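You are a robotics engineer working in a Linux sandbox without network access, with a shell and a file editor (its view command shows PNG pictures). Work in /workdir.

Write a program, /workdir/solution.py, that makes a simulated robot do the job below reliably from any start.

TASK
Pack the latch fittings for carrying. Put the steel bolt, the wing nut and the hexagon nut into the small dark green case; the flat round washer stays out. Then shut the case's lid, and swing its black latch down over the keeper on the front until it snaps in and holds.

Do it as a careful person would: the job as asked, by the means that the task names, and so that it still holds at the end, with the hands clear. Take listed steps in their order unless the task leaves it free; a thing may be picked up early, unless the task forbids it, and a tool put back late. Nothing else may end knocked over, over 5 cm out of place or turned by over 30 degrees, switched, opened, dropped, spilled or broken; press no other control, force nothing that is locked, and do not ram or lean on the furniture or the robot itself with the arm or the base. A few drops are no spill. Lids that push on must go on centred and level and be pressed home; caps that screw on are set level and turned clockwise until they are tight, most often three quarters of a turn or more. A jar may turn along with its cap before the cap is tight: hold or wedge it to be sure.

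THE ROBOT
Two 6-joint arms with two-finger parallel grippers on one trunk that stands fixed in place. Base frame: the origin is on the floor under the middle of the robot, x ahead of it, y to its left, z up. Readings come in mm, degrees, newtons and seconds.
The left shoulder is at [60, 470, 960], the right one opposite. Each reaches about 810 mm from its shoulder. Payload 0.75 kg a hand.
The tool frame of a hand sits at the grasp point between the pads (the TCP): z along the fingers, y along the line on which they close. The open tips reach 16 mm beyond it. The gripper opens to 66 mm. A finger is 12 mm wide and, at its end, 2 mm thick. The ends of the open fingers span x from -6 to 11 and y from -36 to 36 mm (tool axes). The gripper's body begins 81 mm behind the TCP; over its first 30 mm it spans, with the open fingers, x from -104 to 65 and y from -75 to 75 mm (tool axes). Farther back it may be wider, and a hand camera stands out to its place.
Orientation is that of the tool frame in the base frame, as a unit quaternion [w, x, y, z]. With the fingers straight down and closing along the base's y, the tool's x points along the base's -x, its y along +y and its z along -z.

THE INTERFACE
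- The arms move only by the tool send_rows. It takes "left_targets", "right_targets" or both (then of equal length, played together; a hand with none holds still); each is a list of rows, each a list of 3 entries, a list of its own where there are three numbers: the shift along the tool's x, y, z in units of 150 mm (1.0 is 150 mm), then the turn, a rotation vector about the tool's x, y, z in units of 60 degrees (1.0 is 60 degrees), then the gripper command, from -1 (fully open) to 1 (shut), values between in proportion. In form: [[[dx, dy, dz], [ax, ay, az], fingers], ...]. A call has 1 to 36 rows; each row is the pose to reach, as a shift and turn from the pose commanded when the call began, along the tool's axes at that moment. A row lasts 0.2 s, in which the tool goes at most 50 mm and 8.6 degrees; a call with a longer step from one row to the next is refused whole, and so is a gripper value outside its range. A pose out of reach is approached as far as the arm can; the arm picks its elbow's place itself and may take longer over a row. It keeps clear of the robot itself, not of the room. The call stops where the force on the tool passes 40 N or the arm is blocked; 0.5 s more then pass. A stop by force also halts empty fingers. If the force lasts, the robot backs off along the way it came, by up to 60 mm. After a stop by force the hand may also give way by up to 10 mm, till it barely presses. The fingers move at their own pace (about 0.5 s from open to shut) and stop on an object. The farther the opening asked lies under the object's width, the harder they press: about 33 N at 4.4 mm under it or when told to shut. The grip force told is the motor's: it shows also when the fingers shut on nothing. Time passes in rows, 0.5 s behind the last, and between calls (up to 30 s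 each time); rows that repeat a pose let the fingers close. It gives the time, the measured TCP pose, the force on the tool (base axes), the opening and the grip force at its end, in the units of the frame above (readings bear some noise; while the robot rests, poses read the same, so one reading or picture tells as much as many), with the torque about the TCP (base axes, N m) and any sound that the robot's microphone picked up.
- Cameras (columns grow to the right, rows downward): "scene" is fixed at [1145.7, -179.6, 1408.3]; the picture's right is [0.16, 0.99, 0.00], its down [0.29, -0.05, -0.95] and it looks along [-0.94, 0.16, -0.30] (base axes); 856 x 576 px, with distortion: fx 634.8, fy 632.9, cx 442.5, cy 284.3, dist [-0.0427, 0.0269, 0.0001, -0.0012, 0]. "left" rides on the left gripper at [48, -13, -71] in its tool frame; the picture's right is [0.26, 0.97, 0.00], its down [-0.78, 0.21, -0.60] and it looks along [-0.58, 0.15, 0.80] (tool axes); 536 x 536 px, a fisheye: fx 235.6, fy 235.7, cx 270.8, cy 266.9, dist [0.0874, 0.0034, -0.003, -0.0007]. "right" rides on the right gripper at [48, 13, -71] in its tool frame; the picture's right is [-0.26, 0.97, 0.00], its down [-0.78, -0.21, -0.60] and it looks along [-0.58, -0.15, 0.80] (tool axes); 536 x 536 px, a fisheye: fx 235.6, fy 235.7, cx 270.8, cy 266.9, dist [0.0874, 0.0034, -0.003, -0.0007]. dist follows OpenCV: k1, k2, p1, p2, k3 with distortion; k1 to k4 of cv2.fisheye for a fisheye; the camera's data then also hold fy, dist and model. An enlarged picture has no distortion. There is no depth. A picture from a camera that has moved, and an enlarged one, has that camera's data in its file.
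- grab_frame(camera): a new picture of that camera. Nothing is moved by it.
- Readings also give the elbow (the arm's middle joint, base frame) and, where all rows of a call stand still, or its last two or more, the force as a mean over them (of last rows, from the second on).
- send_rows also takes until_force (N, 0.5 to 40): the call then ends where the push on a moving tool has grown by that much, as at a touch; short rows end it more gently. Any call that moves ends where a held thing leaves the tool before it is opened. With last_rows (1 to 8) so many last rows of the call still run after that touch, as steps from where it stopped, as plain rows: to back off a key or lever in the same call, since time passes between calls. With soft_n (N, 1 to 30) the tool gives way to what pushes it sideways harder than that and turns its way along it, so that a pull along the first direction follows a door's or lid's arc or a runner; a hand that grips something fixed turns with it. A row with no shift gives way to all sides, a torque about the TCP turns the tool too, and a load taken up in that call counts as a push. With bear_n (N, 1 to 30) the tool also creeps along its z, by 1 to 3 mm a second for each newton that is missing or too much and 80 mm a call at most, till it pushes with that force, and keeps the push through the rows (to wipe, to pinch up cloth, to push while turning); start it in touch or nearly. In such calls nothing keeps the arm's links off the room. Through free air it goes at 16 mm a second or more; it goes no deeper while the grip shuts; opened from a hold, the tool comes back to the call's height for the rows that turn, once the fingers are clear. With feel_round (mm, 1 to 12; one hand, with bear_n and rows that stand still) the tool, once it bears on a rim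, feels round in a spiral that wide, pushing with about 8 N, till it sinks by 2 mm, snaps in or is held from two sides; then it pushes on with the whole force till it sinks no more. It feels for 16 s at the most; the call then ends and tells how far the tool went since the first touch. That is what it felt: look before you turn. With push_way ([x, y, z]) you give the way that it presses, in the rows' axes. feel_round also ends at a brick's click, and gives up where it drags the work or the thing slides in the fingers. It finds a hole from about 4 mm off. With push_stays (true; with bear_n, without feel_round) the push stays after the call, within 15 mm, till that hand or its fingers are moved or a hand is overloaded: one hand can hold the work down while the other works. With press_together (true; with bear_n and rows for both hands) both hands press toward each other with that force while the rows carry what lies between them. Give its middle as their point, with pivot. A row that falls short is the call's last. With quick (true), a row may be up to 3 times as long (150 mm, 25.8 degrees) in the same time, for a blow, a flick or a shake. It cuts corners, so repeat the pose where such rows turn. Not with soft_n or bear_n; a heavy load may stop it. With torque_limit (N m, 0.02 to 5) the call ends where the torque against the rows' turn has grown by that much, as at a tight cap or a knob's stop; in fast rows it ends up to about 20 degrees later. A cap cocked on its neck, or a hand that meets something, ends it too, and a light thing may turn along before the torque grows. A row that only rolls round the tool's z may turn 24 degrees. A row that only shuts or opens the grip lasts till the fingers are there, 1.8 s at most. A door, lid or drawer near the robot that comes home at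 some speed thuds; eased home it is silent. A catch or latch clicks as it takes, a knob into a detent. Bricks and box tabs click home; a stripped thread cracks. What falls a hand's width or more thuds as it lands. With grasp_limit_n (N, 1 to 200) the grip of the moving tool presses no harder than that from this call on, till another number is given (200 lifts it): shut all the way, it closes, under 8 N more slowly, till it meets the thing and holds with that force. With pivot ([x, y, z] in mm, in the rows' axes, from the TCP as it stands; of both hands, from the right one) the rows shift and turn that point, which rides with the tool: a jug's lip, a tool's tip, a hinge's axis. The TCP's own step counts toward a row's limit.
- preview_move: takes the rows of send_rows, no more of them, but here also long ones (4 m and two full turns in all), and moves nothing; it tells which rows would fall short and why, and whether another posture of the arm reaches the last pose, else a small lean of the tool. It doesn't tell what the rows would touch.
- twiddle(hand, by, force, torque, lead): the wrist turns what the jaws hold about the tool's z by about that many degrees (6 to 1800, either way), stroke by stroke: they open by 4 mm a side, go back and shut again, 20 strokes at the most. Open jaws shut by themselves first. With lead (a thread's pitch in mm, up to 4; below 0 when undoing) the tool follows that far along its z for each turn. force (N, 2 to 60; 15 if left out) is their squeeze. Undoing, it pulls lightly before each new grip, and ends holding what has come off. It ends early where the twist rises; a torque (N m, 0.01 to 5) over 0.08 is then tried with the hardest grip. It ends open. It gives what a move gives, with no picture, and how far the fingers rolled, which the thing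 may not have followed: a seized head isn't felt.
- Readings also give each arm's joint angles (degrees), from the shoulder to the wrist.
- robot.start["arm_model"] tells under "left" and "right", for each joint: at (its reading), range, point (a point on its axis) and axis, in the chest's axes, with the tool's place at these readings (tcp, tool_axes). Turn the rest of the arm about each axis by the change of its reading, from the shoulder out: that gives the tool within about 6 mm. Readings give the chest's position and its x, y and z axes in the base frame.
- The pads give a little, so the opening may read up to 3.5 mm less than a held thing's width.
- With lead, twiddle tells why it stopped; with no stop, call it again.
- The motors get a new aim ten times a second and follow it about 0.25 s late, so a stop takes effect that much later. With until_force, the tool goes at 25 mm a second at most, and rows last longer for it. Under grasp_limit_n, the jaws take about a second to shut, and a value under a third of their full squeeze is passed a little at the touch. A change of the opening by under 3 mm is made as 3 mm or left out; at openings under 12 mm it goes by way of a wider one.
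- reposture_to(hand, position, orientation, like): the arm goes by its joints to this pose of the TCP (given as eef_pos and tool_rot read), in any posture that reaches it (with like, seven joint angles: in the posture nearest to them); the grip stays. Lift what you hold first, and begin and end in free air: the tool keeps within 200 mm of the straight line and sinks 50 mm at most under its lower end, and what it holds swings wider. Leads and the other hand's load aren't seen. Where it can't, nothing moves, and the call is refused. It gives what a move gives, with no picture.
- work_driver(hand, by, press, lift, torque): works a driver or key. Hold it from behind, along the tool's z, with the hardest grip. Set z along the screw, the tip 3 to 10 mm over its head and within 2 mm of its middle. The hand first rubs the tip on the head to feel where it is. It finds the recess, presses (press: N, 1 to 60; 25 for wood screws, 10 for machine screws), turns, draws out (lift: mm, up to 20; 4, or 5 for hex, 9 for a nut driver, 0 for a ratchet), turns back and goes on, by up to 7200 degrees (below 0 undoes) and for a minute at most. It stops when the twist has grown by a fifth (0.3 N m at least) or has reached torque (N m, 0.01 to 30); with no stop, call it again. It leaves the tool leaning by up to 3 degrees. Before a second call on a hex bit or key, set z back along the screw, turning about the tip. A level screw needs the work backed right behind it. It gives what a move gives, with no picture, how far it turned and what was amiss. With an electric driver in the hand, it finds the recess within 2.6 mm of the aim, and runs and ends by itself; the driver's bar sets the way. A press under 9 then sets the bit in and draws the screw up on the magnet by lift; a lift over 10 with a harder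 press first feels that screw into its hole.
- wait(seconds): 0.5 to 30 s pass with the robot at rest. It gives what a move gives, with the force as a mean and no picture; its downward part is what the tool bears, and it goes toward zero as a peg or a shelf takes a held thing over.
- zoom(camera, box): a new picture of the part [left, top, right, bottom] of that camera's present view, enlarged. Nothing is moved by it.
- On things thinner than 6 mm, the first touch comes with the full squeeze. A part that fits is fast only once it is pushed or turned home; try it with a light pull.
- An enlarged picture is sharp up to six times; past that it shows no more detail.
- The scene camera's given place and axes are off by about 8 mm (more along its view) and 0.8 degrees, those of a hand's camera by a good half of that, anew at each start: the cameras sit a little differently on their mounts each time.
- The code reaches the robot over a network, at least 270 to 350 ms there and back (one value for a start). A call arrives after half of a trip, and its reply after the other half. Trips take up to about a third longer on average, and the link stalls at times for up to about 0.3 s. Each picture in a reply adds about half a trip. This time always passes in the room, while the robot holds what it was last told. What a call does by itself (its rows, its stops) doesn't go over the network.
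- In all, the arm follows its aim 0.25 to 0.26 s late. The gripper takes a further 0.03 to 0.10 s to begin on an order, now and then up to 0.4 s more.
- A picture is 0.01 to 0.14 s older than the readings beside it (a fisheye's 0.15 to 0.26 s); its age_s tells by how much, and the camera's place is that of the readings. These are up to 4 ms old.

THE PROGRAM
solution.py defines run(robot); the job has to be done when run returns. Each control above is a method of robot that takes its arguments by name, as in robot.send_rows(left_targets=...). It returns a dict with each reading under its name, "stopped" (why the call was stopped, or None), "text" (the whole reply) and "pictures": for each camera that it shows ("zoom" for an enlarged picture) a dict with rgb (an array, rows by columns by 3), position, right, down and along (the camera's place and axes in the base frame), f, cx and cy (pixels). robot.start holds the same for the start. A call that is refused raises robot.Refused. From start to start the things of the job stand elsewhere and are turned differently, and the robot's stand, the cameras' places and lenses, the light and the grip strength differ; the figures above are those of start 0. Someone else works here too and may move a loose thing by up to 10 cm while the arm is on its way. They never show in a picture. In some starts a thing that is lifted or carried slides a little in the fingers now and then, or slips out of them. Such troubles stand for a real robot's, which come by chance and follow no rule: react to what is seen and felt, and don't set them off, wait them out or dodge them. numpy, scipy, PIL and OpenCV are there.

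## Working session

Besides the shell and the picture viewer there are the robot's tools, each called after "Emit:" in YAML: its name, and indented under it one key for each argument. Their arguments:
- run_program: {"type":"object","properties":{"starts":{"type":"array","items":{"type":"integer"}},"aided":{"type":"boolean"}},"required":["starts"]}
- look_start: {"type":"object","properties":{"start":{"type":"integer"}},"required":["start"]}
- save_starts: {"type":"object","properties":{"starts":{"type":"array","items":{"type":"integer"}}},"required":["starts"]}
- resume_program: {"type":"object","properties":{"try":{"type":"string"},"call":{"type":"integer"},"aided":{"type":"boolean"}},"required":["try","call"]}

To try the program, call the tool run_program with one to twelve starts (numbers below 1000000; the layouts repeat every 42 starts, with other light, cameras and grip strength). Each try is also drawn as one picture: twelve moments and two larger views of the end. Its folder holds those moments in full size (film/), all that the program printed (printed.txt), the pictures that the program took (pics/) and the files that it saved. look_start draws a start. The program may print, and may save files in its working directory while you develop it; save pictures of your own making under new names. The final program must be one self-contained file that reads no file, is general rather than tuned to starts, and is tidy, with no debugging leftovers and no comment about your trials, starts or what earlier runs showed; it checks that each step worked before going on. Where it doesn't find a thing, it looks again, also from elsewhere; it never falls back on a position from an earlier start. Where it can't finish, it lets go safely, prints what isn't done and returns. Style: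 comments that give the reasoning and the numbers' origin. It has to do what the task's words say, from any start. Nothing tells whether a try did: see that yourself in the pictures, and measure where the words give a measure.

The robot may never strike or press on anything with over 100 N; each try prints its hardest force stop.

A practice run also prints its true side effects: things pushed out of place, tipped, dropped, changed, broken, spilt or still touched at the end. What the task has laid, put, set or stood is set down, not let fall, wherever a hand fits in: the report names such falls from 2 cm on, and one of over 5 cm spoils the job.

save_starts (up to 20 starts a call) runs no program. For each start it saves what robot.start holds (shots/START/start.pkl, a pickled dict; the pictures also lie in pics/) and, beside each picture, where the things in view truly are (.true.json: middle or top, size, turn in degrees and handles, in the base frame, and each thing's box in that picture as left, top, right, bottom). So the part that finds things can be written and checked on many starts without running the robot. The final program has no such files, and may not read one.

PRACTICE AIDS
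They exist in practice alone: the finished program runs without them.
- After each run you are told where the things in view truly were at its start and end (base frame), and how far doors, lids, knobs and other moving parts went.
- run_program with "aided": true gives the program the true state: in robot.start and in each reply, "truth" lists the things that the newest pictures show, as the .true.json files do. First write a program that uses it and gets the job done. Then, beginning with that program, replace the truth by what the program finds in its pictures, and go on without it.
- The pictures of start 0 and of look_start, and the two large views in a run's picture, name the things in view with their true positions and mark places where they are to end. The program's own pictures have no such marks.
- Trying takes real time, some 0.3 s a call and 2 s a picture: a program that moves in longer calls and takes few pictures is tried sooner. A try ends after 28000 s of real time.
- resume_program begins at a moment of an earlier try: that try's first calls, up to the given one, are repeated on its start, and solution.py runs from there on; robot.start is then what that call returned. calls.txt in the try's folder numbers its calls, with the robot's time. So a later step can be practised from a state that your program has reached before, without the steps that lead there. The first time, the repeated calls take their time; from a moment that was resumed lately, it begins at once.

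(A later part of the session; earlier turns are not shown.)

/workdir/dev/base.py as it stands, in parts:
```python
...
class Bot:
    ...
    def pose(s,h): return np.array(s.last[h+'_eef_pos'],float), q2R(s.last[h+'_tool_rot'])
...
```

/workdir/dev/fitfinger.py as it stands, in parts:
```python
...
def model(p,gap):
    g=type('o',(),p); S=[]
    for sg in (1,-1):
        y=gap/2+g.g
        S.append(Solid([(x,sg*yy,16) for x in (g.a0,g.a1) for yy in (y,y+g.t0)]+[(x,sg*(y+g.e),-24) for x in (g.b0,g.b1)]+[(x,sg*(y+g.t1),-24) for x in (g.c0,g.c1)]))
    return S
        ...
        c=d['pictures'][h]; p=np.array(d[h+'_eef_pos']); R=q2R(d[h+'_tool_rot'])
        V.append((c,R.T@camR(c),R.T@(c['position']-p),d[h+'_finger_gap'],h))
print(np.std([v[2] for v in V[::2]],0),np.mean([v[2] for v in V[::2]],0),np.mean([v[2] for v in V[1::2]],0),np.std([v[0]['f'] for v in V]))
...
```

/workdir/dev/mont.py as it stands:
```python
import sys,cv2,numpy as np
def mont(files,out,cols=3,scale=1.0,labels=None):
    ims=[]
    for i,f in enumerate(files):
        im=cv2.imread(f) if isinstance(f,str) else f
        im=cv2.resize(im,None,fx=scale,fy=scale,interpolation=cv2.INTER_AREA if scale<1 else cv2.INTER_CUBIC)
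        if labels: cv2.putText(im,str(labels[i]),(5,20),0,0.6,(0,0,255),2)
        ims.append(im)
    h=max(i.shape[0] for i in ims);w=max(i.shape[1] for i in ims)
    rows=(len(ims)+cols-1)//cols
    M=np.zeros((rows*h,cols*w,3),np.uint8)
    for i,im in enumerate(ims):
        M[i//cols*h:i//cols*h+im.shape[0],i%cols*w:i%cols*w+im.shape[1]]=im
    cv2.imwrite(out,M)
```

View /workdir/dev/m0.png

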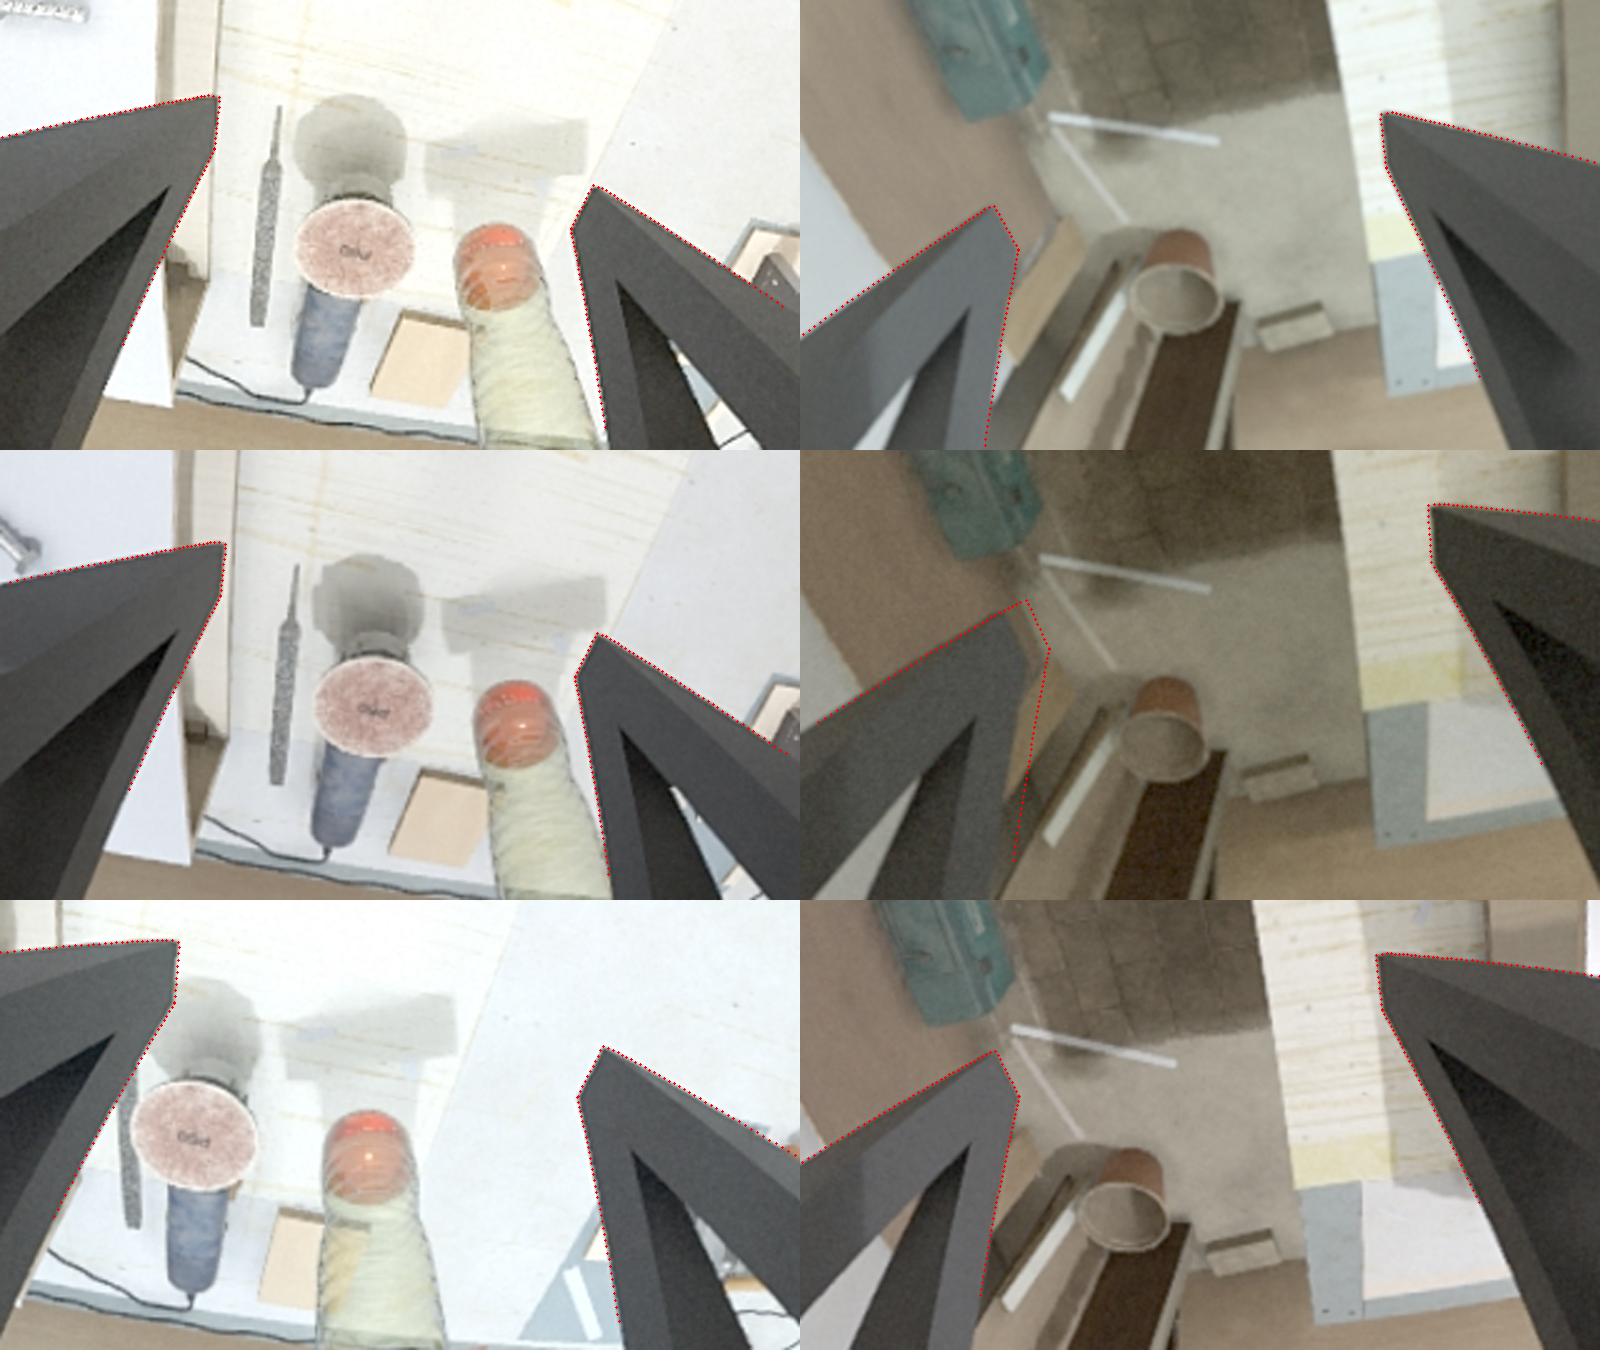

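```bash
mkdir -p /workdir/src; cd /workdir/src; cat > a_geometry.py <<'E'
import cv2
import numpy as np
from scipy.spatial import ConvexHull
from scipy.spatial.transform import Rotation

# ---------------------------------------------------------------------------
# Frames and shapes. Lengths are in mm, angles in degrees.
# ---------------------------------------------------------------------------

BOARD_Z = 921.0     # top of the white work board; each look corrects the hand's height over it
UP = np.array([0.0, 0.0, 1.0])


def turn(vector):
    return Rotation.from_rotvec(np.asarray(vector, float), degrees=True).as_matrix()


def turn_between(start, end):
    """The rotation vector (base axes) that takes one orientation to another."""
    return Rotation.from_matrix(end @ start.T).as_rotvec(degrees=True)


def unit(v):
    v = np.asarray(v, float)
    return v / (np.linalg.norm(v, axis=-1, keepdims=True) + 1e-12)


def wrap(angle, period=360.0):
    return (angle + period / 2) % period - period / 2


class Pose:
    """A rigid frame: origin p, axes R (as columns)."""

    def __init__(self, p, R):
        self.p, self.R = np.array(p, float), np.array(R, float)

    @staticmethod
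    def on_board(place):
        """The frame of a thing that stands on the board at (x, y, yaw)."""
        return Pose([place[0], place[1], BOARD_Z], turn([0, 0, place[2]]))

    def __matmul__(self, other):
        return Pose(self.out(other.p), self.R @ other.R)

    def inverse(self):
        return Pose(-self.p @ self.R, self.R.T)

    def out(self, points):
        return np.asarray(points, float) @ self.R.T + self.p

    def into(self, points):
        return (np.asarray(points, float) - self.p) @ self.R

    def shifted(self, shift):
        return Pose(self.p + shift, self.R)

    def nudged(self, twist):
        """Shifted by twist[:3] and turned about its own origin by twist[3:]."""
        return Pose(self.p + twist[:3], turn(twist[3:6]) @ self.R)

    def twist_to(self, other):
        return np.r_[other.p - self.p, turn_between(self.R, other.R)]


class Solid:
    """A convex piece of a model, able to tell its outline from any viewpoint."""

    def __init__(self, points):
        self.points = np.asarray(points, float)
        hull = ConvexHull(self.points)
        self.faces = hull.equations
        self.planes = np.unique(hull.equations.round(4), axis=0)
        edges = np.array([(corners[k - 1], corners[k - 2], i, j)
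                          for i, (corners, beside) in enumerate(zip(hull.simplices, hull.neighbors))
                          for k, j in enumerate(beside)
                          if j > i and self.faces[i, :3] @ self.faces[j, :3] < 0.99999])
        self.ends, self.sides = self.points[edges[:, :2]], edges[:, 2:]

    def rim(self, eye, step):
        """Points on the outline, with the direction along it and the one out of the piece."""
        facing = self.faces[:, :3] @ eye + self.faces[:, 3] > 0
        on_rim = facing[self.sides[:, 0]] != facing[self.sides[:, 1]]
        ends, sides = self.ends[on_rim], self.sides[on_rim]
        reach = np.r_[0, np.cumsum(np.linalg.norm(ends[:, 1] - ends[:, 0], axis=1))]
        at = np.arange(step / 2, reach[-1], step)
        edge = np.searchsorted(reach, at) - 1
        along = unit(ends[edge, 1] - ends[edge, 0])
        points = ends[edge, 0] + along * (at - reach[edge])[:, None]
        outward = unit(np.cross(along, points - eye))
        outward *= np.sign(np.sum(outward * self.faces[sides[edge], :3].sum(1), 1))[:, None]
        return points, along, outward

    def entry(self, eye, points):
        """Where the ray from the eye through each point enters the piece: 1 at the point, inf if it misses."""
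        rate = (points - eye) @ self.planes[:, :3].T
        at = -(self.planes[:, :3] @ eye + self.planes[:, 3]) / np.where(np.abs(rate) < 1e-9, 1e-9, rate)
        enters = np.where(rate < 0, at, 0).max(1)
        return np.where(enters < np.where(rate >= 0, at, np.inf).min(1), enters, np.inf)


def first_entry(solids, eye, points):
    return np.min([np.full(len(points), np.inf)] + [s.entry(eye, points) for s in solids], axis=0)


def outline(solids, eye, step):
    """The outline of several pieces together, as an array of (point, along, outward)."""
    pieces = []
    for solid in solids:
        rim = np.stack(solid.rim(eye, step), 1)
        others = [s for s in solids if s is not solid]
        pieces.append(rim[np.isinf(first_entry(others, eye, rim[:, 0] + 0.3 * step * rim[:, 2]))])
    return np.concatenate(pieces)


def box(x0, x1, y0, y1, z0, z1):
    return np.array([(x, y, z) for x in (x0, x1) for y in (y0, y1) for z in (z0, z1)], float)


def rounded_rectangle(x0, x1, half_width, radius, z):
    y = half_width - radius
    corners = ((x1 - radius, y, 0), (x0 + radius, y, 90), (x0 + radius, -y, 180), (x1 - radius, -y, 270))
    return [(cx + radius * np.cos(a), cy + radius * np.sin(a), z)
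            for cx, cy, start in corners for a in np.radians(start + np.linspace(0, 90, 5))]


def shell(z_rim, z_end, taper, fillet):
    """One half of the case: a rounded tray that narrows from its rim to its closed end."""
    points = rounded_rectangle(-55.6, 65, 75.1, 14.5, z_rim)
    for a in np.radians([0, 30, 60, 90]):
        cut = fillet * (1 - np.cos(a))
        z = z_end + np.sign(z_rim - z_end) * fillet * (1 - np.sin(a))
        points += rounded_rectangle(-55.6 + taper + cut, 65 - taper - cut, 75.1 - taper - cut, 14.5 - cut, z)
    return np.array(points)


# The case, measured on enlarged pictures. Its frame stands on the board under its middle, with x
# from the keeper to the hinge. Lid and latch are given as they lie when shut.
HINGE = np.array([69.0, 0.0, 76.0])
LATCH_PIVOT = np.array([-61.0, 0.0, 86.0])
LID_OPEN, LATCH_OPEN = 105.0, 80.0
RIM_Z, LID_TOP_Z, FLOOR_Z = 75.0, 101.0, 3.0
BODY = [Solid(p) for p in (
    shell(RIM_Z, 0, 5.3, 7.4),
    box(-65, -50, -63, 63, 64, RIM_Z),              # the keeper
    box(-43, 53, -77.6, 77.6, 63.5, RIM_Z),         # ledges along the sides
    box(-56, -50, 63, 67.5, 12, 62), box(-56, -50, -67.5, -63, 12, 62))]   # ribs on the front
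LID = [shell(75.8, LID_TOP_Z, 6.6, 12), box(-64.6, -50, -21.5, 21.5, 81, 90)]
LATCH = [box(-71, -67.3, -16, 16, 43, 87.5), box(-67.3, -57.5, -16, 16, 56, 59)]


def lid_frame(lid):
    R = turn([0, lid, 0])
    return Pose(HINGE - R @ HINGE, R)


def latch_frame(lid, latch):
    R = turn([0, latch, 0])
    return lid_frame(lid) @ Pose(LATCH_PIVOT - R @ LATCH_PIVOT, R)


def case_solids(lid):
    return BODY + [Solid(lid_frame(lid).out(p)) for p in LID]


def latch_solids(lid, latch):
    return [Solid(latch_frame(lid, latch).out(p)) for p in LATCH]


# A finger in the tool frame, measured on the hand cameras' pictures: sections (z, x from, x to,
# y from, y to), with y counted outward from the pad. The middle of the tips lies beside the TCP.
FINGER = np.array([(16, -0.1, 9.8, 0.2, 1.9), (-24, -14, 18.5, 3.6, 19.3), (-54, -26, 27, 4, 27), (-70, -26, 24, 4, 27)])
TIP = np.array([4.9, 0.0, 16.0])
FULL_GAP = 66.0


def finger_solids(gap, sections):
    return [Solid([(x, side * (gap / 2 + y), z) for z, x0, x1, y0, y1 in sections for x in (x0, x1) for y in (y0, y1)])
            for side in (1, -1)]


# ---------------------------------------------------------------------------
# The arms: links of 306, 300 and 200 mm with a spherical wrist, as in the robot's arm model.
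# Joint angles are counted as for the right arm; the third, fixed joint is left out.
# ---------------------------------------------------------------------------

SHOULDER = {"left": np.array([60.0, 470.0, 960.0]), "right": np.array([60.0, -470.0, 960.0])}
UPPER_ARM, FOREARM, WRIST_TO_TCP = np.array([60.0, 0.0, 300.0]), 300.0, 200.0
TOOL_ON_WRIST = np.array([[0.0, 0, 1], [0, 1, 0], [-1, 0, 0]])


def forward(hand, q):
    """The tool's pose, and the axis and a point of each joint."""
    p, R, axes, points = SHOULDER[hand], np.eye(3), [], []
    links = ((2, q[0], 0), (1, q[1], UPPER_ARM), (1, q[2] - 90, [FOREARM, 0, 0]),
             (0, q[3], 0), (1, q[4], 0), (0, q[5], [WRIST_TO_TCP, 0, 0]))
    for axis, angle, link in links:
        axes.append(R[:, axis])
        points.append(p)
        R = R @ turn(np.eye(3)[axis] * angle)
        p = p + R @ (np.zeros(3) + link)
    return Pose(p, R @ TOOL_ON_WRIST), np.array(axes), np.array(points)


def inverse(hand, pose):
    """Joint angles for a pose (elbow up, wrist bent down), and the reach that is left over."""
    wrist = pose.p - WRIST_TO_TCP * pose.R[:, 2] - SHOULDER[hand]
    upper, span = np.linalg.norm(UPPER_ARM), np.linalg.norm(wrist)
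    spare = upper + FOREARM - span
    span = min(span, upper + FOREARM - 1e-3)
    rise = np.degrees(np.arctan2(wrist[2], np.hypot(wrist[0], wrist[1])))
    at_shoulder = np.degrees(np.arccos(np.clip((upper ** 2 + span ** 2 - FOREARM ** 2) / (2 * upper * span), -1, 1)))
    at_wrist = np.degrees(np.arccos(np.clip((FOREARM ** 2 + span ** 2 - upper ** 2) / (2 * FOREARM * span), -1, 1)))
    q0 = np.degrees(np.arctan2(wrist[1], wrist[0]))
    q1 = np.degrees(np.arctan2(UPPER_ARM[2], UPPER_ARM[0])) - rise - at_shoulder
    forearm_dip = at_wrist - rise
    M = (turn([0, 0, q0]) @ turn([0, forearm_dip, 0])).T @ pose.R @ TOOL_ON_WRIST.T
    wrist_angles = np.degrees([np.arctan2(M[1, 0], -M[2, 0]), np.arccos(np.clip(M[0, 0], -1, 1)),
                               np.arctan2(M[0, 1], M[0, 2])])
    return np.r_[q0, q1, forearm_dip - q1 + 90, wrist_angles], spare


def joint_jacobian(hand, q):
    """How a degree at each joint shifts (mm) and turns (degrees) the tool."""
    tool, axes, points = forward(hand, q)
    return np.r_[np.radians(np.cross(axes, tool.p - points)).T, axes.T]
E
cat > b_vision.py <<'E'


# ---------------------------------------------------------------------------
# Pictures, and fitting a model's edges to them
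# ---------------------------------------------------------------------------

class Picture:
    """A hand camera's picture (fisheye, or an enlarged part without distortion), in the camera's frame."""

    def __init__(self, data):
        self.rgb = np.asarray(data["rgb"], np.float32)
        self.focal = np.array([data["f"], data.get("fy", data["f"])], float)
        self.centre = np.array([data["cx"], data["cy"]], float)
        self.bend = np.array(data["dist"], float) if data.get("model") == "fisheye" else None
        axes = np.array([data["right"], data["down"], data["along"]], float).T
        self.told = Pose(data["position"], Rotation.from_matrix(axes).as_matrix())
        self.size = np.array(self.rgb.shape[1::-1])

    def _stretch(self, angle):
        return 1 + sum(k * angle ** (2 * i + 2) for i, k in enumerate(self.bend))

    def pixels(self, points):
        if self.bend is None:
            return self.centre + self.focal * points[..., :2] / np.maximum(points[..., 2:], 1e-3)
        side = np.maximum(np.linalg.norm(points[..., :2], axis=-1, keepdims=True), 1e-9)
        angle = np.minimum(np.arctan2(side, points[..., 2:]), 1.6)
        return self.centre + self.focal * points[..., :2] / side * angle * self._stretch(angle)

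    def rays(self, pixels):
        xy = (np.asarray(pixels, float) - self.centre) / self.focal
        if self.bend is None:
            return unit(np.concatenate([xy, np.ones_like(xy[..., :1])], -1))
        angle = radius = np.maximum(np.linalg.norm(xy, axis=-1, keepdims=True), 1e-9)
        for _ in range(8):
            angle = radius / self._stretch(angle)
        return np.concatenate([xy / radius * np.sin(angle), np.cos(angle)], -1)

    def shows(self, pixels, border=4):
        inside = np.all((pixels > border) & (pixels < self.size - 1 - border), axis=-1)
        if self.bend is not None:       # the fisheye's round image ends 1.21 focal lengths from its middle
            inside &= np.linalg.norm(pixels - self.centre, axis=-1) < 1.21 * self.focal[0] - border
        return inside


def sample(image, pixels):
    pixels = np.asarray(pixels, np.float32)
    rows = pixels.reshape(-1, pixels.shape[-2], 2)
    values = cv2.remap(image, rows, None, cv2.INTER_LINEAR, borderMode=cv2.BORDER_REPLICATE)
    return values.reshape(pixels.shape[:-1] + image.shape[2:])


def blurred(image, sigma):
    return cv2.GaussianBlur(image, (0, 0), sigma)


def drawn(picture, view, edges):
    """Pixels of edge points and their outward directions; `view` takes the model into the camera's frame."""
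    at = picture.pixels(view.out(edges[:, 0]))
    along = unit(picture.pixels(view.out(edges[:, 0] + 0.1 * edges[:, 1])) - at)
    normal = along[:, ::-1] * [1, -1]
    outward = picture.pixels(view.out(edges[:, 0] + 0.1 * edges[:, 2])) - at
    return at, normal * np.sign(np.sum(normal * outward, 1))[:, None]


class Fit:
    """Fits parameters so that a model's edges lie on a picture's edges, within a Gaussian prior.

    view_of(params) is the model's frame as the camera sees it, edges_of(params) gives its visible
    edges, and strength(pixels, normals) tells how much a place looks like such an edge (over 1: it
    does). The search across each edge narrows through `reaches` (pixels).
    """

    def __init__(self, picture, view_of, edges_of, strength, prior, covariance, start, reaches):
        self.params = np.array(start, float)
        self.covariance, self.found, self.seen = covariance, 0, 0
        weight = np.linalg.inv(covariance)
        for reach in reaches:
            edges = edges_of(self.params)
            if len(edges) < 10:
                self.found = 0
                return
            at, normal = drawn(picture, view_of(self.params), edges)
            steps = np.linspace(-reach, reach, 8 * int(np.ceil(min(reach, 6))) + 1)
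            score = strength(at[:, None] + steps[:, None] * normal[:, None], normal[:, None])
            best = (score * (1 - 0.4 * (steps / reach) ** 2)).argmax(1)
            miss = steps[best]
            visible = picture.shows(at)
            usable = visible & (score.max(1) > 1) & (np.abs(miss) < reach)
            slope = np.stack([np.sum((picture.pixels(view_of(self.params + d).out(edges[:, 0])) - at) * normal, 1)
                              for d in 0.01 * np.eye(len(prior))], 1) / 0.01
            # Neighbouring edge points err together, so all of them count as about 40 measurements.
            trust = min(1.0, 40 / max(usable.sum(), 1)) / (0.25 * reach) ** 2
            change = np.zeros(len(prior))
            for _ in range(4):
                w = trust * usable / (1 + ((miss - slope @ change) / (0.4 * reach)) ** 2) ** 2
                self.covariance = np.linalg.inv(weight + slope.T @ (slope * w[:, None]))
                change = self.covariance @ (slope.T @ (w * miss) + weight @ (prior - self.params))
            self.params += change
            self.pixels = at
            self.on_edge = usable & (np.abs(miss - slope @ change) < 0.5 * reach)
            self.found, self.seen = int(self.on_edge.sum()), int(visible.sum())
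        self.surprise = float((self.params - prior) @ weight @ (self.params - prior))

    @property
    def share(self):
        return self.found / max(self.seen, 1)


def grid(*axes):
    return np.stack(np.meshgrid(*axes, indexing="ij"), -1).reshape(-1, len(axes))


def fit_mount(picture, mount, gap):
    """The camera's true seat on the hand, from the outline of the dark fingertips before something pale."""
    gray = blurred(picture.rgb.mean(2), 0.7)
    tips = finger_solids(gap, FINGER[:2])

    def edges_of(params):
        edges = outline(tips, mount.p + params[:3], 1.0)
        return edges[edges[:, 0, 2] > -20]      # not the cut end of the model

    def strength(at, normal):
        return (sample(gray, at + normal) - sample(gray, at - normal)) / 15

    shifts = grid(*[np.arange(-14, 14.1, step) for step in (1, 1, 2)])
    edges = edges_of(np.zeros(6))[::3]
    inside, outside = (sample(np.log(gray + 15), picture.pixels(mount.into(edges[:, 0] + d * edges[:, 2] - shifts[:, None])))
                       for d in (-1.2, 1.2))
    start = np.r_[shifts[np.clip(outside - inside, -0.5, 0.5).sum(1).argmax()], 0, 0, 0]
    spread = np.array([4, 4, 4, 0.3, 0.3, 0.3])     # the mounting tolerance that the robot's data sheet gives
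    return Fit(picture, lambda params: mount.nudged(params).inverse(), edges_of, strength,
               np.zeros(6), np.diag(spread ** 2), start, (6, 4, 3, 2, 2))


class Sight:
    """A picture with the hand's reading and what is believed about that reading's error."""

    def __init__(self, picture, reading, mount, gap, error, covariance):
        self.picture, self.reading, self.mount = picture, reading, mount
        self.error, self.covariance = error, covariance
        self.fingers = finger_solids(gap, FINGER + [0, -1.5, 1.5, -1.5, 1.5]) + [Solid(box(-30, 30, -80, 80, -110, -64))]

    def camera(self, error=None):
        return self.reading.nudged(self.error if error is None else error) @ self.mount

    def view(self, params):
        """params: the reading's error (6), then a thing's place on the board (3)."""
        return self.camera(params[:6]).inverse() @ Pose.on_board(params[6:9])

    def past_fingers(self, points):
        """Which points (camera frame) the hand itself doesn't hide."""
        return first_entry(self.fingers, self.mount.p, self.mount.out(points)) > 1

    def board_points(self, pixels, height=0.0):
        camera = self.camera()
        rays = self.picture.rays(pixels) @ camera.R.T
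        return camera.p + rays * (camera.p[2] - BOARD_Z - height) / np.maximum(-rays[..., 2:], 0.02)

    def pixels(self, points):
        return self.picture.pixels(self.camera().into(points))

    def board_colour(self):
        """The colour that the white board has in this picture."""
        points = self.camera().into(grid(np.arange(280, 660, 12), np.arange(-220, 260, 12), [BOARD_Z]))
        at = self.picture.pixels(points)
        at = at[self.picture.shows(at)]
        colours = sample(self.picture.rgb, at) if len(at) > 20 else self.picture.rgb[::8, ::8].reshape(-1, 3)
        level = colours.sum(1)
        return np.median(colours[level >= np.percentile(level, 60)], 0)

    def greenness(self):
        """1 on the case's blue-green, 0 on greys and wood, whatever the camera's colour cast."""
        white = self.board_colour()
        r, g, b = np.moveaxis(blurred(self.picture.rgb, 0.9) * white.mean() / white + 4, 2, 0)
        return np.clip((np.minimum(g, 1.15 * b) / r - 1.15) / 0.25, 0, 1).astype(np.float32)


def case_starts(sight, green, solids, around, yaws, reach):
    """The likeliest places of the case near a guess: green inside its outline and none outside."""
    soft = blurred(green, 2.5)
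    shifts = grid(*[np.arange(-reach, reach + 1, 6)] * 2, [0])
    found = []
    for yaw in yaws:
        frame = Pose.on_board([*around, yaw])
        edges = outline(solids, frame.into(sight.camera().p), 10)
        inside, outside = (sight.pixels(frame.out(edges[:, 0] + d * edges[:, 2]) + shifts[:, None]) for d in (-7, 7))
        score = ((sample(soft, inside) - sample(soft, outside)) * sight.picture.shows(inside)).sum(1)
        found.append((score.max(), [*(around + shifts[score.argmax(), :2]), yaw]))
    return [place for _, place in sorted(found, reverse=True)[:2]]


def fit_case(sight, lid, prior, covariance, search):
    """The best fit of the case's outline, near the prior or (with search) at any green patch."""
    picture, solids = sight.picture, case_solids(lid)
    green, tone = sight.greenness(), np.sqrt(blurred(picture.rgb, 0.6))

    def edges_of(params):
        view = sight.view(params)
        edges = outline(solids, view.inverse().p, 3.0)
        return edges[sight.past_fingers(view.out(edges[:, 0]))]

    def strength(at, normal):
        ends_here = np.clip(sample(green, at - 2.5 * normal) - sample(green, at + 2.5 * normal), 0, 0.6)
        return 5 * ends_here * np.linalg.norm(sample(tone, at + 0.75 * normal) - sample(tone, at - 0.75 * normal), axis=-1)

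    if search:
        joined = cv2.morphologyEx((green > 0.6).astype(np.uint8), cv2.MORPH_OPEN, np.ones((5, 5)))
        count, _, stats, middles = cv2.connectedComponentsWithStats(cv2.dilate(joined, np.ones((9, 9))))
        patches = [i for i in 1 + np.argsort(-stats[1:, cv2.CC_STAT_AREA])[:3] if stats[i, cv2.CC_STAT_AREA] > 800]
        starts = [place for i in patches for place in case_starts(
            sight, green, solids, sight.board_points(middles[i], RIM_Z)[:2] - [30, 0], np.arange(-40, 41, 8), 130)]
    else:
        starts = [prior[6:]] + case_starts(sight, green, solids, prior[6:8], [prior[8]], 24)
    fits = [Fit(picture, sight.view, edges_of, strength, prior, covariance, np.r_[prior[:6], start],
                (14, 10, 8, 6, 4, 3, 2, 2)) for start in starts]
    return max(fits, key=lambda fit: fit.found, default=None)
E
cat > ../dev/t_case.py <<'E'
import sys,pickle,time,json
exec(''.join(open(f'/workdir/src/{f}').read() for f in ('a_geometry.py','b_vision.py')))
from mont import mont
def read(o,h):
    w,x,y,z=o[h+'_tool_rot']; return Pose(o[h+'_eef_pos'],Rotation.from_quat([x,y,z,w]).as_matrix())
for s in (4,23,17):
    L=pickle.load(open(f'../runs/008_start{s}/log.pkl','rb')); T={t['name']:t for t in L[0][2]['truth']}
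    tc=np.r_[T['small case']['centre'][:2],T['small case']['yaw']+90]
    for h in ('left','right'):
        G=[(L[i-1][2],Picture(r['pictures'][h])) for i,(tag,hh,r) in enumerate(L) if tag=='grab' and hh==h]
        m0=read(G[0][0],h).inverse()@G[0][1].told
        F=[fit_mount(p,read(o,h).inverse()@p.told,66) for o,p in G[3:8]]
        print(s,h,[(f.params[:3].round(1).tolist(),round(f.share,2)) for f in F[::2]])
        mount=m0.nudged(F[2].params)
        x=np.r_[np.zeros(12),450,0,0]; P=np.diag(np.r_[.7,1.2,1.2,2,2,3,4,4,4,.6,.6,.6,300,300,30]**2); last=None
        for i,(o,p) in enumerate(G):
            rd=read(o,h); q,sp=inverse(h,rd)
            if last is not None:
                d=np.linalg.norm(last.twist_to(rd)*[1,1,1,3,3,3]); P[6:12,6:12]+=np.diag(np.r_[3,3,3,.5,.5,.5]**2)*min(1,.1+d/250)
            last=rd
            H=np.zeros((9,15)); H[:6,:6]=joint_jacobian(h,q); H[:6,6:12]=np.eye(6); H[6:,12:]=np.eye(3)
            y=H@x; S=H@P@H.T; t=time.time()
            f=fit_case(Sight(p,rd,mount,66,y[:6],S[:6,:6]),105,y,S,i==0)
            ok=f.found>60 and f.share>.5
            print('  ',i,f.found,f.seen,'innov',(f.params-y)[:6].round(1),'chi',round(getattr(f,'surprise',-1),1),'case err',(f.params[6:]-tc).round(1),round(time.time()-t,1)) if s!=17 or not ok else 0
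            if ok:
                K=P@H.T@np.linalg.inv(S); x=x+K@(f.params-y); P=P-K@(S-f.covariance)@K.T
        print(q.round(1),o[h+'_joint angles'])
E
cd ../dev; python3 t_case.py
```

```text
4 left [([2.7, -4.7, -0.0], 0.99), ([2.8, -4.9, -0.2], 0.98), ([0.3, -1.8, 5.9], 0.63)]
   0 284 336 innov [-3.3 -5.3 -2.2 -2.5  2.2  1.4] chi 1.7 case err [ -3.2 -14.    1.1] 1.2
   1 329 397 innov [-0.2  0.7  2.3  0.3 -0.4 -0.5] chi 3.4 case err [ -6.4 -12.    1. ] 0.2
   2 343 380 innov [-1.9 -3.6  1.5  0.   0.  -0.6] chi 2.8 case err [ -7.  -13.5   0.4] 0.2
   3 322 337 innov [ 0.3 -4.3  0.7  0.5  0.  -0.2] chi 4.6 case err [ -6.9 -13.9   0.2] 0.2
   4 0 0 innov [0. 0. 0. 0. 0. 0.] chi -1 case err [ -6.9 -13.9   0.2] 0.0
   5 73 108 innov [-4.2  2.1  1.7  0.4 -0.3  0.2] chi 2.0 case err [ -7.1 -13.3   0.2] 0.1
   6 183 201 innov [ 1.4 -2.  -3.2  0.  -0.6  0.1] chi 2.5 case err [ -6.8 -14.6   0.2] 0.1
   7 118 150 innov [-0.7 -3.8  0.9  0.5  0.   0.2] chi 4.2 case err [ -6.7 -15.1   0.1] 0.1
   8 224 245 innov [ 2.7  1.1  1.3 -0.7  0.1 -0.1] chi 2.4 case err [ -7.4 -14.1  -0.1] 0.1
   9 288 383 innov [ 0.6  1.   0.3 -0.1  0.1  0. ] chi 0.2 case err [ -7.6 -14.2  -0.2] 0.2
   10 258 325 innov [0.1 5.9 0.  0.  0.6 0.3] chi 3.8 case err [ -6.8 -13.1  -0.1] 0.1
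[-39.9 -19.   90.4   1.3  74.3  -1.1] [39.9, -18.9, 0.0, 90.2, -1.2, 74.5, 0.9]
4 right [([-3.1, 0.7, -1.8], 1.0), ([-3.4, 0.9, -1.8], 0.96), ([-5.5, -2.6, 6.0], 0.85)]
   0 230 304 innov [-0.2 -5.  -2.  -2.6 -0.1  1. ] chi 1.2 case err [11.1  5.8 -5.3] 1.1
   1 335 429 innov [-1.1  2.6  1.4 -0.7 -0.5  0.9] chi 6.8 case err [-1.4  7.9 -2.6] 0.2
   2 323 373 innov [-2.   4.   1.  -0.4 -0.2  0.7] chi 4.9 case err [-2.1  8.  -2. ] 0.2
   3 287 327 innov [ 1.3  2.7 -1.4 -0.2 -0.3  0.1] chi 1.9 case err [-1.1  8.5 -1.9] 0.2
   4 0 0 innov [0. 0. 0. 0. 0. 0.] chi -1 case err [-1.1  8.5 -1.9] 0.0
   5 44 46 innov [-2.6 -3.   0.7 -0.1 -0.1 -0.1] chi 1.3 case err [-1.2  8.5 -1.8] 0.1
   6 43 44 innov [-0.5  0.8 -1.4 -0.7 -1.3 -0.4] chi 4.0 case err [-0.4  9.3 -1.9] 0.1
   7 148 156 innov [-1.5  2.6 -2.1 -0.7 -0.7 -0.5] chi 2.2 case err [-0.9  8.6 -2. ] 0.1
   8 183 197 innov [2.  2.1 2.7 1.  0.2 0. ] chi 4.4 case err [-0.   9.  -1.7] 0.1
   9 255 364 innov [ 0.8 -1.3 -0.3 -0.4 -0.  -0. ] chi 1.2 case err [-0.   9.5 -1.6] 0.2
   10 236 302 innov [-1.2 -4.2  0.3 -0.2  0.3 -0.3] chi 2.1 case err [ 0.3  8.7 -1.5] 0.2
[ 39.6 -18.5  89.9  -0.9  74.5   0.6] [39.6, -18.4, 0.0, 89.8, -1.0, 74.5, 0.5]
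23 left [([3.6, -1.0, -2.5], 1.0), ([3.5, -0.9, -2.5], 0.93), ([0.6, 1.5, 4.1], 0.63)]
   0 311 369 innov [ 0.5 -3.3 12.4 -2.9 -1.8  0.6] chi 1.7 case err [11.3 -0.4  3.8] 1.1
   1 319 362 innov [-1.  -1.2  0.3  0.7 -0.8 -1.3] chi 2.9 case err [ 3.3 -4.5  2. ] 0.1
   2 372 398 innov [-2.6 -5.1  1.5 -0.2 -0.  -1. ] chi 5.8 case err [ 4.3 -8.5  1.1] 0.1
   3 335 373 innov [-0.4 -3.7 -0.6  0.1 -0.1 -0.1] chi 2.0 case err [ 5.8 -9.7  1. ] 0.1
   4 0 0 innov [0. 0. 0. 0. 0. 0.] chi -1 case err [ 5.8 -9.7  1. ] 0.0
   5 79 110 innov [-3.4  0.6 -1.   0.5 -0.3  0.3] chi 1.8 case err [ 6.2 -9.6  1. ] 0.1
   6 171 189 innov [ 3.5 -1.8 -4.2  0.1 -0.9 -0.5] chi 5.1 case err [  6.5 -12.9   0.7] 0.1
   7 154 195 innov [-0.1 -3.2  2.1  0.3 -0.   0. ] chi 2.9 case err [  7.8 -13.6   0.6] 0.1
   8 183 193 innov [ 4.2 -0.8  0.8 -1.4  0.2  0.1] chi 7.7 case err [  7.5 -12.8   0.2] 0.1
   9 268 364 innov [1.4 1.8 1.3 0.1 0.3 0.1] chi 1.4 case err [  7.4 -13.1   0.1] 0.2
   10 306 365 innov [ 0.8  6.1 -1.   0.2  0.7  0.3] chi 4.0 case err [  8.4 -11.8   0.2] 0.2
[-35.3 -27.6  97.2   1.2  76.6  -0.6] [35.3, -27.5, 0.0, 97.1, -1.1, 76.6, 0.5]
23 right [([-3.7, -5.1, -3.2], 1.0), ([-3.6, -5.2, -3.1], 0.95), ([-6.2, -8.9, 6.8], 0.82)]
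   0 334 395 innov [ 0.4 -2.1  2.6 -0.6 -0.7  0.4] chi 0.3 case err [11.2 -0.8 -2.9] 1.0
   1 317 395 innov [-0.6  1.9 -0.9 -0.1 -0.8  1.2] chi 1.5 case err [ 2.   5.  -1.1] 0.2
   2 367 430 innov [-1.   1.1 -1.   0.  -0.   0.3] chi 0.6 case err [ 1.9  5.7 -0.9] 0.1
   3 286 312 innov [ 1.   1.6 -0.9  0.3  0.2  0.4] chi 0.9 case err [ 1.5  6.8 -0.7] 0.1
   4 12 12 innov [ 1.7 -0.7 -0.2 -0.  -0.1 -0.2] chi 0.5 case err [ 2.3  7.2 -0.7] 0.1
   5 50 51 innov [-0.9 -1.7  0.1 -0.1  0.1 -0.1] chi 0.4 case err [ 1.4  7.  -0.6] 0.1
   6 76 83 innov [ 0.   2.6 -1.7 -0.6 -0.7 -0.7] chi 2.1 case err [ 2.5  6.8 -0.9] 0.1
   7 189 204 innov [ 0.7 -0.   0.2 -0.   0.2  0.2] chi 0.2 case err [ 3.   6.7 -0.9] 0.1
   8 144 156 innov [1.8 0.5 1.8 0.8 0.3 0.3] chi 2.7 case err [ 2.6  6.5 -0.7] 0.1
   9 275 384 innov [-0.5 -0.7  2.  -0.6  0.3 -0.1] chi 1.9 case err [ 2.4  6.3 -0.7] 0.1
   10 361 394 innov [-0.2 -3.5  1.  -0.   0.1 -0.1] chi 1.4 case err [ 2.8  6.1 -0.7] 0.1
[ 47.8 -16.3  87.8  -1.   74.5   0.3] [47.9, -16.1, 0.0, 87.7, -1.1, 74.6, 0.3]
17 left [([4.6, 3.5, -2.4], 0.99), ([4.4, 3.5, -2.9], 0.88), ([2.0, 6.0, 4.3], 0.65)]
   4 0 4 innov [0. 0. 0. 0. 0. 0.] chi 0.0 case err [ -5.7 -20.7  -0.1] 0.1
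[-34.  -29.5  98.7   1.1  77.3  -0.7] [34.1, -29.3, 0.0, 98.5, -1.1, 77.3, 0.7]
17 right [([0.2, -0.4, 7.6], 0.99), ([0.3, -0.3, 7.1], 0.92), ([-2.5, -4.0, 15.4], 0.82)]
   4 23 24 innov [ 2.8 -2.5  1.8  0.1 -0.3 -0.4] chi 3.5 case err [-2.4  1.8 -1.4] 0.1
[ 49.6 -14.7  86.6  -1.   74.1   0.9] [49.7, -14.6, 0.0, 86.5, -1.1, 74.2, 0.9]
```

```bash
cd /workdir/dev; cat > t_lag.py <<'E'
import sys,pickle,time,json
exec(''.join(open(f'/workdir/src/{f}').read() for f in ('a_geometry.py','b_vision.py')))
np.set_printoptions(linewidth=200,suppress=True)
def read(o,h):
    w,x,y,z=o[h+'_tool_rot']; return Pose(o[h+'_eef_pos'],Rotation.from_quat([x,y,z,w]).as_matrix())
for s,hh in ((4,'left'),(23,'right')):
    L=pickle.load(open(f'../runs/008_start{s}/log.pkl','rb')); last={h:inverse(h,read(L[0][2],h))[0] for h in SHOULDER}
    for tag,e,o in L:
        if tag=='go' and e[0]==hh:
            h=e[0]; qc=inverse(h,Pose(*e[1]))[0]; qm=inverse(h,read(o,h))[0]
            print(s,h[0],'move',(qc-last[h]).round(0),'lag',(qm-qc).round(2),'xyz',(read(o,h).p-e[1][0]).round(1),'F',np.round(o[h+'_ft_force'])); last[h]=qc
E
python3 t_lag.py
```

```text
4 l move [-39.  -0.  -1.   0. -34.  -0.] lag [ 0.15 -0.43  1.09  0.23 -0.18 -0.  ] xyz [-0.9  2.9 -4.5] F [-4.  4. -6.]
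4 l move [ -5.   4.   6.   0. -30.  -0.] lag [-0.3  -0.32 -0.3   1.05  0.69 -0.72] xyz [-1.5  1.9  2.9] F [2. 0. 8.]
4 l move [-3. -6. 17.  0.  4. -0.] lag [-0.    1.17 -0.26  0.69  0.13 -0.42] xyz [ 3.5 -1.1 -5.9] F [ 9. -9.  5.]
4 l move [-5. 14. -6. -0. 12.  0.] lag [-0.31 -0.37  0.81  0.96 -0.08 -0.79] xyz [-1.5  3.3 -2.6] F [-7. 12. -8.]
4 l move [ 10.  11. -10.   0.  18. -30.] lag [-0.42 -0.3   0.78  0.54 -0.24 -0.05] xyz [-2.7  1.3 -2.1] F [-11.  11.  -6.]
4 l move [ 0.  0.  0.  0.  0. 60.] lag [-0.16  0.15  0.34  0.53  0.03 -0.51] xyz [-0.6  1.6 -2.7] F [-5.  5. -1.]
4 l move [ 12.   7. -11.  -0. -16.  20.] lag [-0.27 -0.26  0.3   0.34  0.74 -0.21] xyz [-4.   0.9 -0.6] F [-16.   8.  -5.]
4 l move [ -6. -11.  19.  -0. -23. -30.] lag [-0.02  1.45 -0.56  0.47  0.74 -0.02] xyz [ 1.9 -0.2 -9.2] F [15. -9.  3.]
4 l move [-30.   2. -11.   0.  20. -50.] lag [-0.15  0.07  0.9   1.03 -0.28 -0.33] xyz [ 0.8  2.9 -6.1] F [-7. 14. -8.]
4 l move [ 12.  10. -20.   0.  -1.  30.] lag [-0.85 -0.13  0.78  1.27  0.58 -1.  ] xyz [-5.6  0.8 -5.5] F [-11.  14.  -8.]
4 l move [ 15. -31.  16.  -0.  16.   0.] lag [-1.27  0.74  0.33  1.27 -0.39 -1.13] xyz [ 0.7 -5.2 -6.1] F [ 8. -9. 11.]
4 l move [39.  0.  1. -0. 34.  0.] lag [-0.38 -0.4  -0.   -0.25  0.06 -0.35] xyz [-1.6 -2.4  1.7] F [-10.  -2. -12.]
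23 r move [ 47.   2.  -3.  -0. -35.  -0.] lag [ 0.7  -0.39  0.58 -0.98  0.52  1.02] xyz [-3.4 -2.  -2.5] F [ -6.  -9. -11.]
23 r move [  3.   5.   5.  -0. -30.   0.] lag [ 0.68 -0.05 -0.61 -1.23  0.81  0.84] xyz [-2.5  0.6  3. ] F [2. 2. 9.]
23 r move [ 4. -5. 17. -0.  4.  0.] lag [-0.21  1.25  0.06 -0.38 -0.3  -0.28] xyz [ 4.1  1.5 -8.4] F [ 9. 12.  4.]
23 r move [ 5. 15. -8.  0. 13. -0.] lag [ 0.08 -0.11  0.73 -0.82 -0.07  0.51] xyz [ 0.2 -3.5 -3.8] F [ -7. -12.  -6.]
23 r move [-9. 10. -9. -0. 19. 30.] lag [ 0.27  0.22  0.01 -0.79  0.28 -0.11] xyz [ 0.1 -1.2 -1.5] F [-11. -12.  -6.]
23 r move [  0.   0.   0.  -0.   0. -60.] lag [ 0.28  0.22  0.02 -0.78  0.02  0.65] xyz [ 0.6 -0.5 -1.6] F [2. 3. 5.]
23 r move [-14.   5.  -8.  -0. -17. -20.] lag [ 0.06  0.03  0.32 -0.46  0.49  0.19] xyz [-1.7 -2.4 -2.8] F [-14.  -9.  -4.]
23 r move [  6. -10.  18.   0. -23.  30.] lag [-0.29  1.62 -0.45 -0.25  0.62 -0.73] xyz [  3.2  -1.1 -11.5] F [13. 10.  2.]
23 r move [ 28.   7. -18.  -0.  21.  50.] lag [ 0.36  0.13  0.41 -1.05  0.19  0.23] xyz [-0.4 -1.8 -4.1] F [ -5. -17.  -8.]
23 r move [-12.   9. -19.   0.   0. -30.] lag [ 0.78  0.27  0.38 -1.2   0.25  0.52] xyz [-3.8  1.2 -5.8] F [-11. -17. -11.]
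23 r move [-12. -35.  22.  -0.  13.   0.] lag [ 0.74  0.74  0.13 -1.01  0.18  0.31] xyz [ 0.6  2.7 -6. ] F [ 7. 10. 10.]
23 r move [-47.  -2.   3.   0.  35.   0.] lag [ 0.26 -0.03 -0.39  0.24  0.08 -0.  ] xyz [0.3 1.9 2.1] F [-10.   0. -12.]
```

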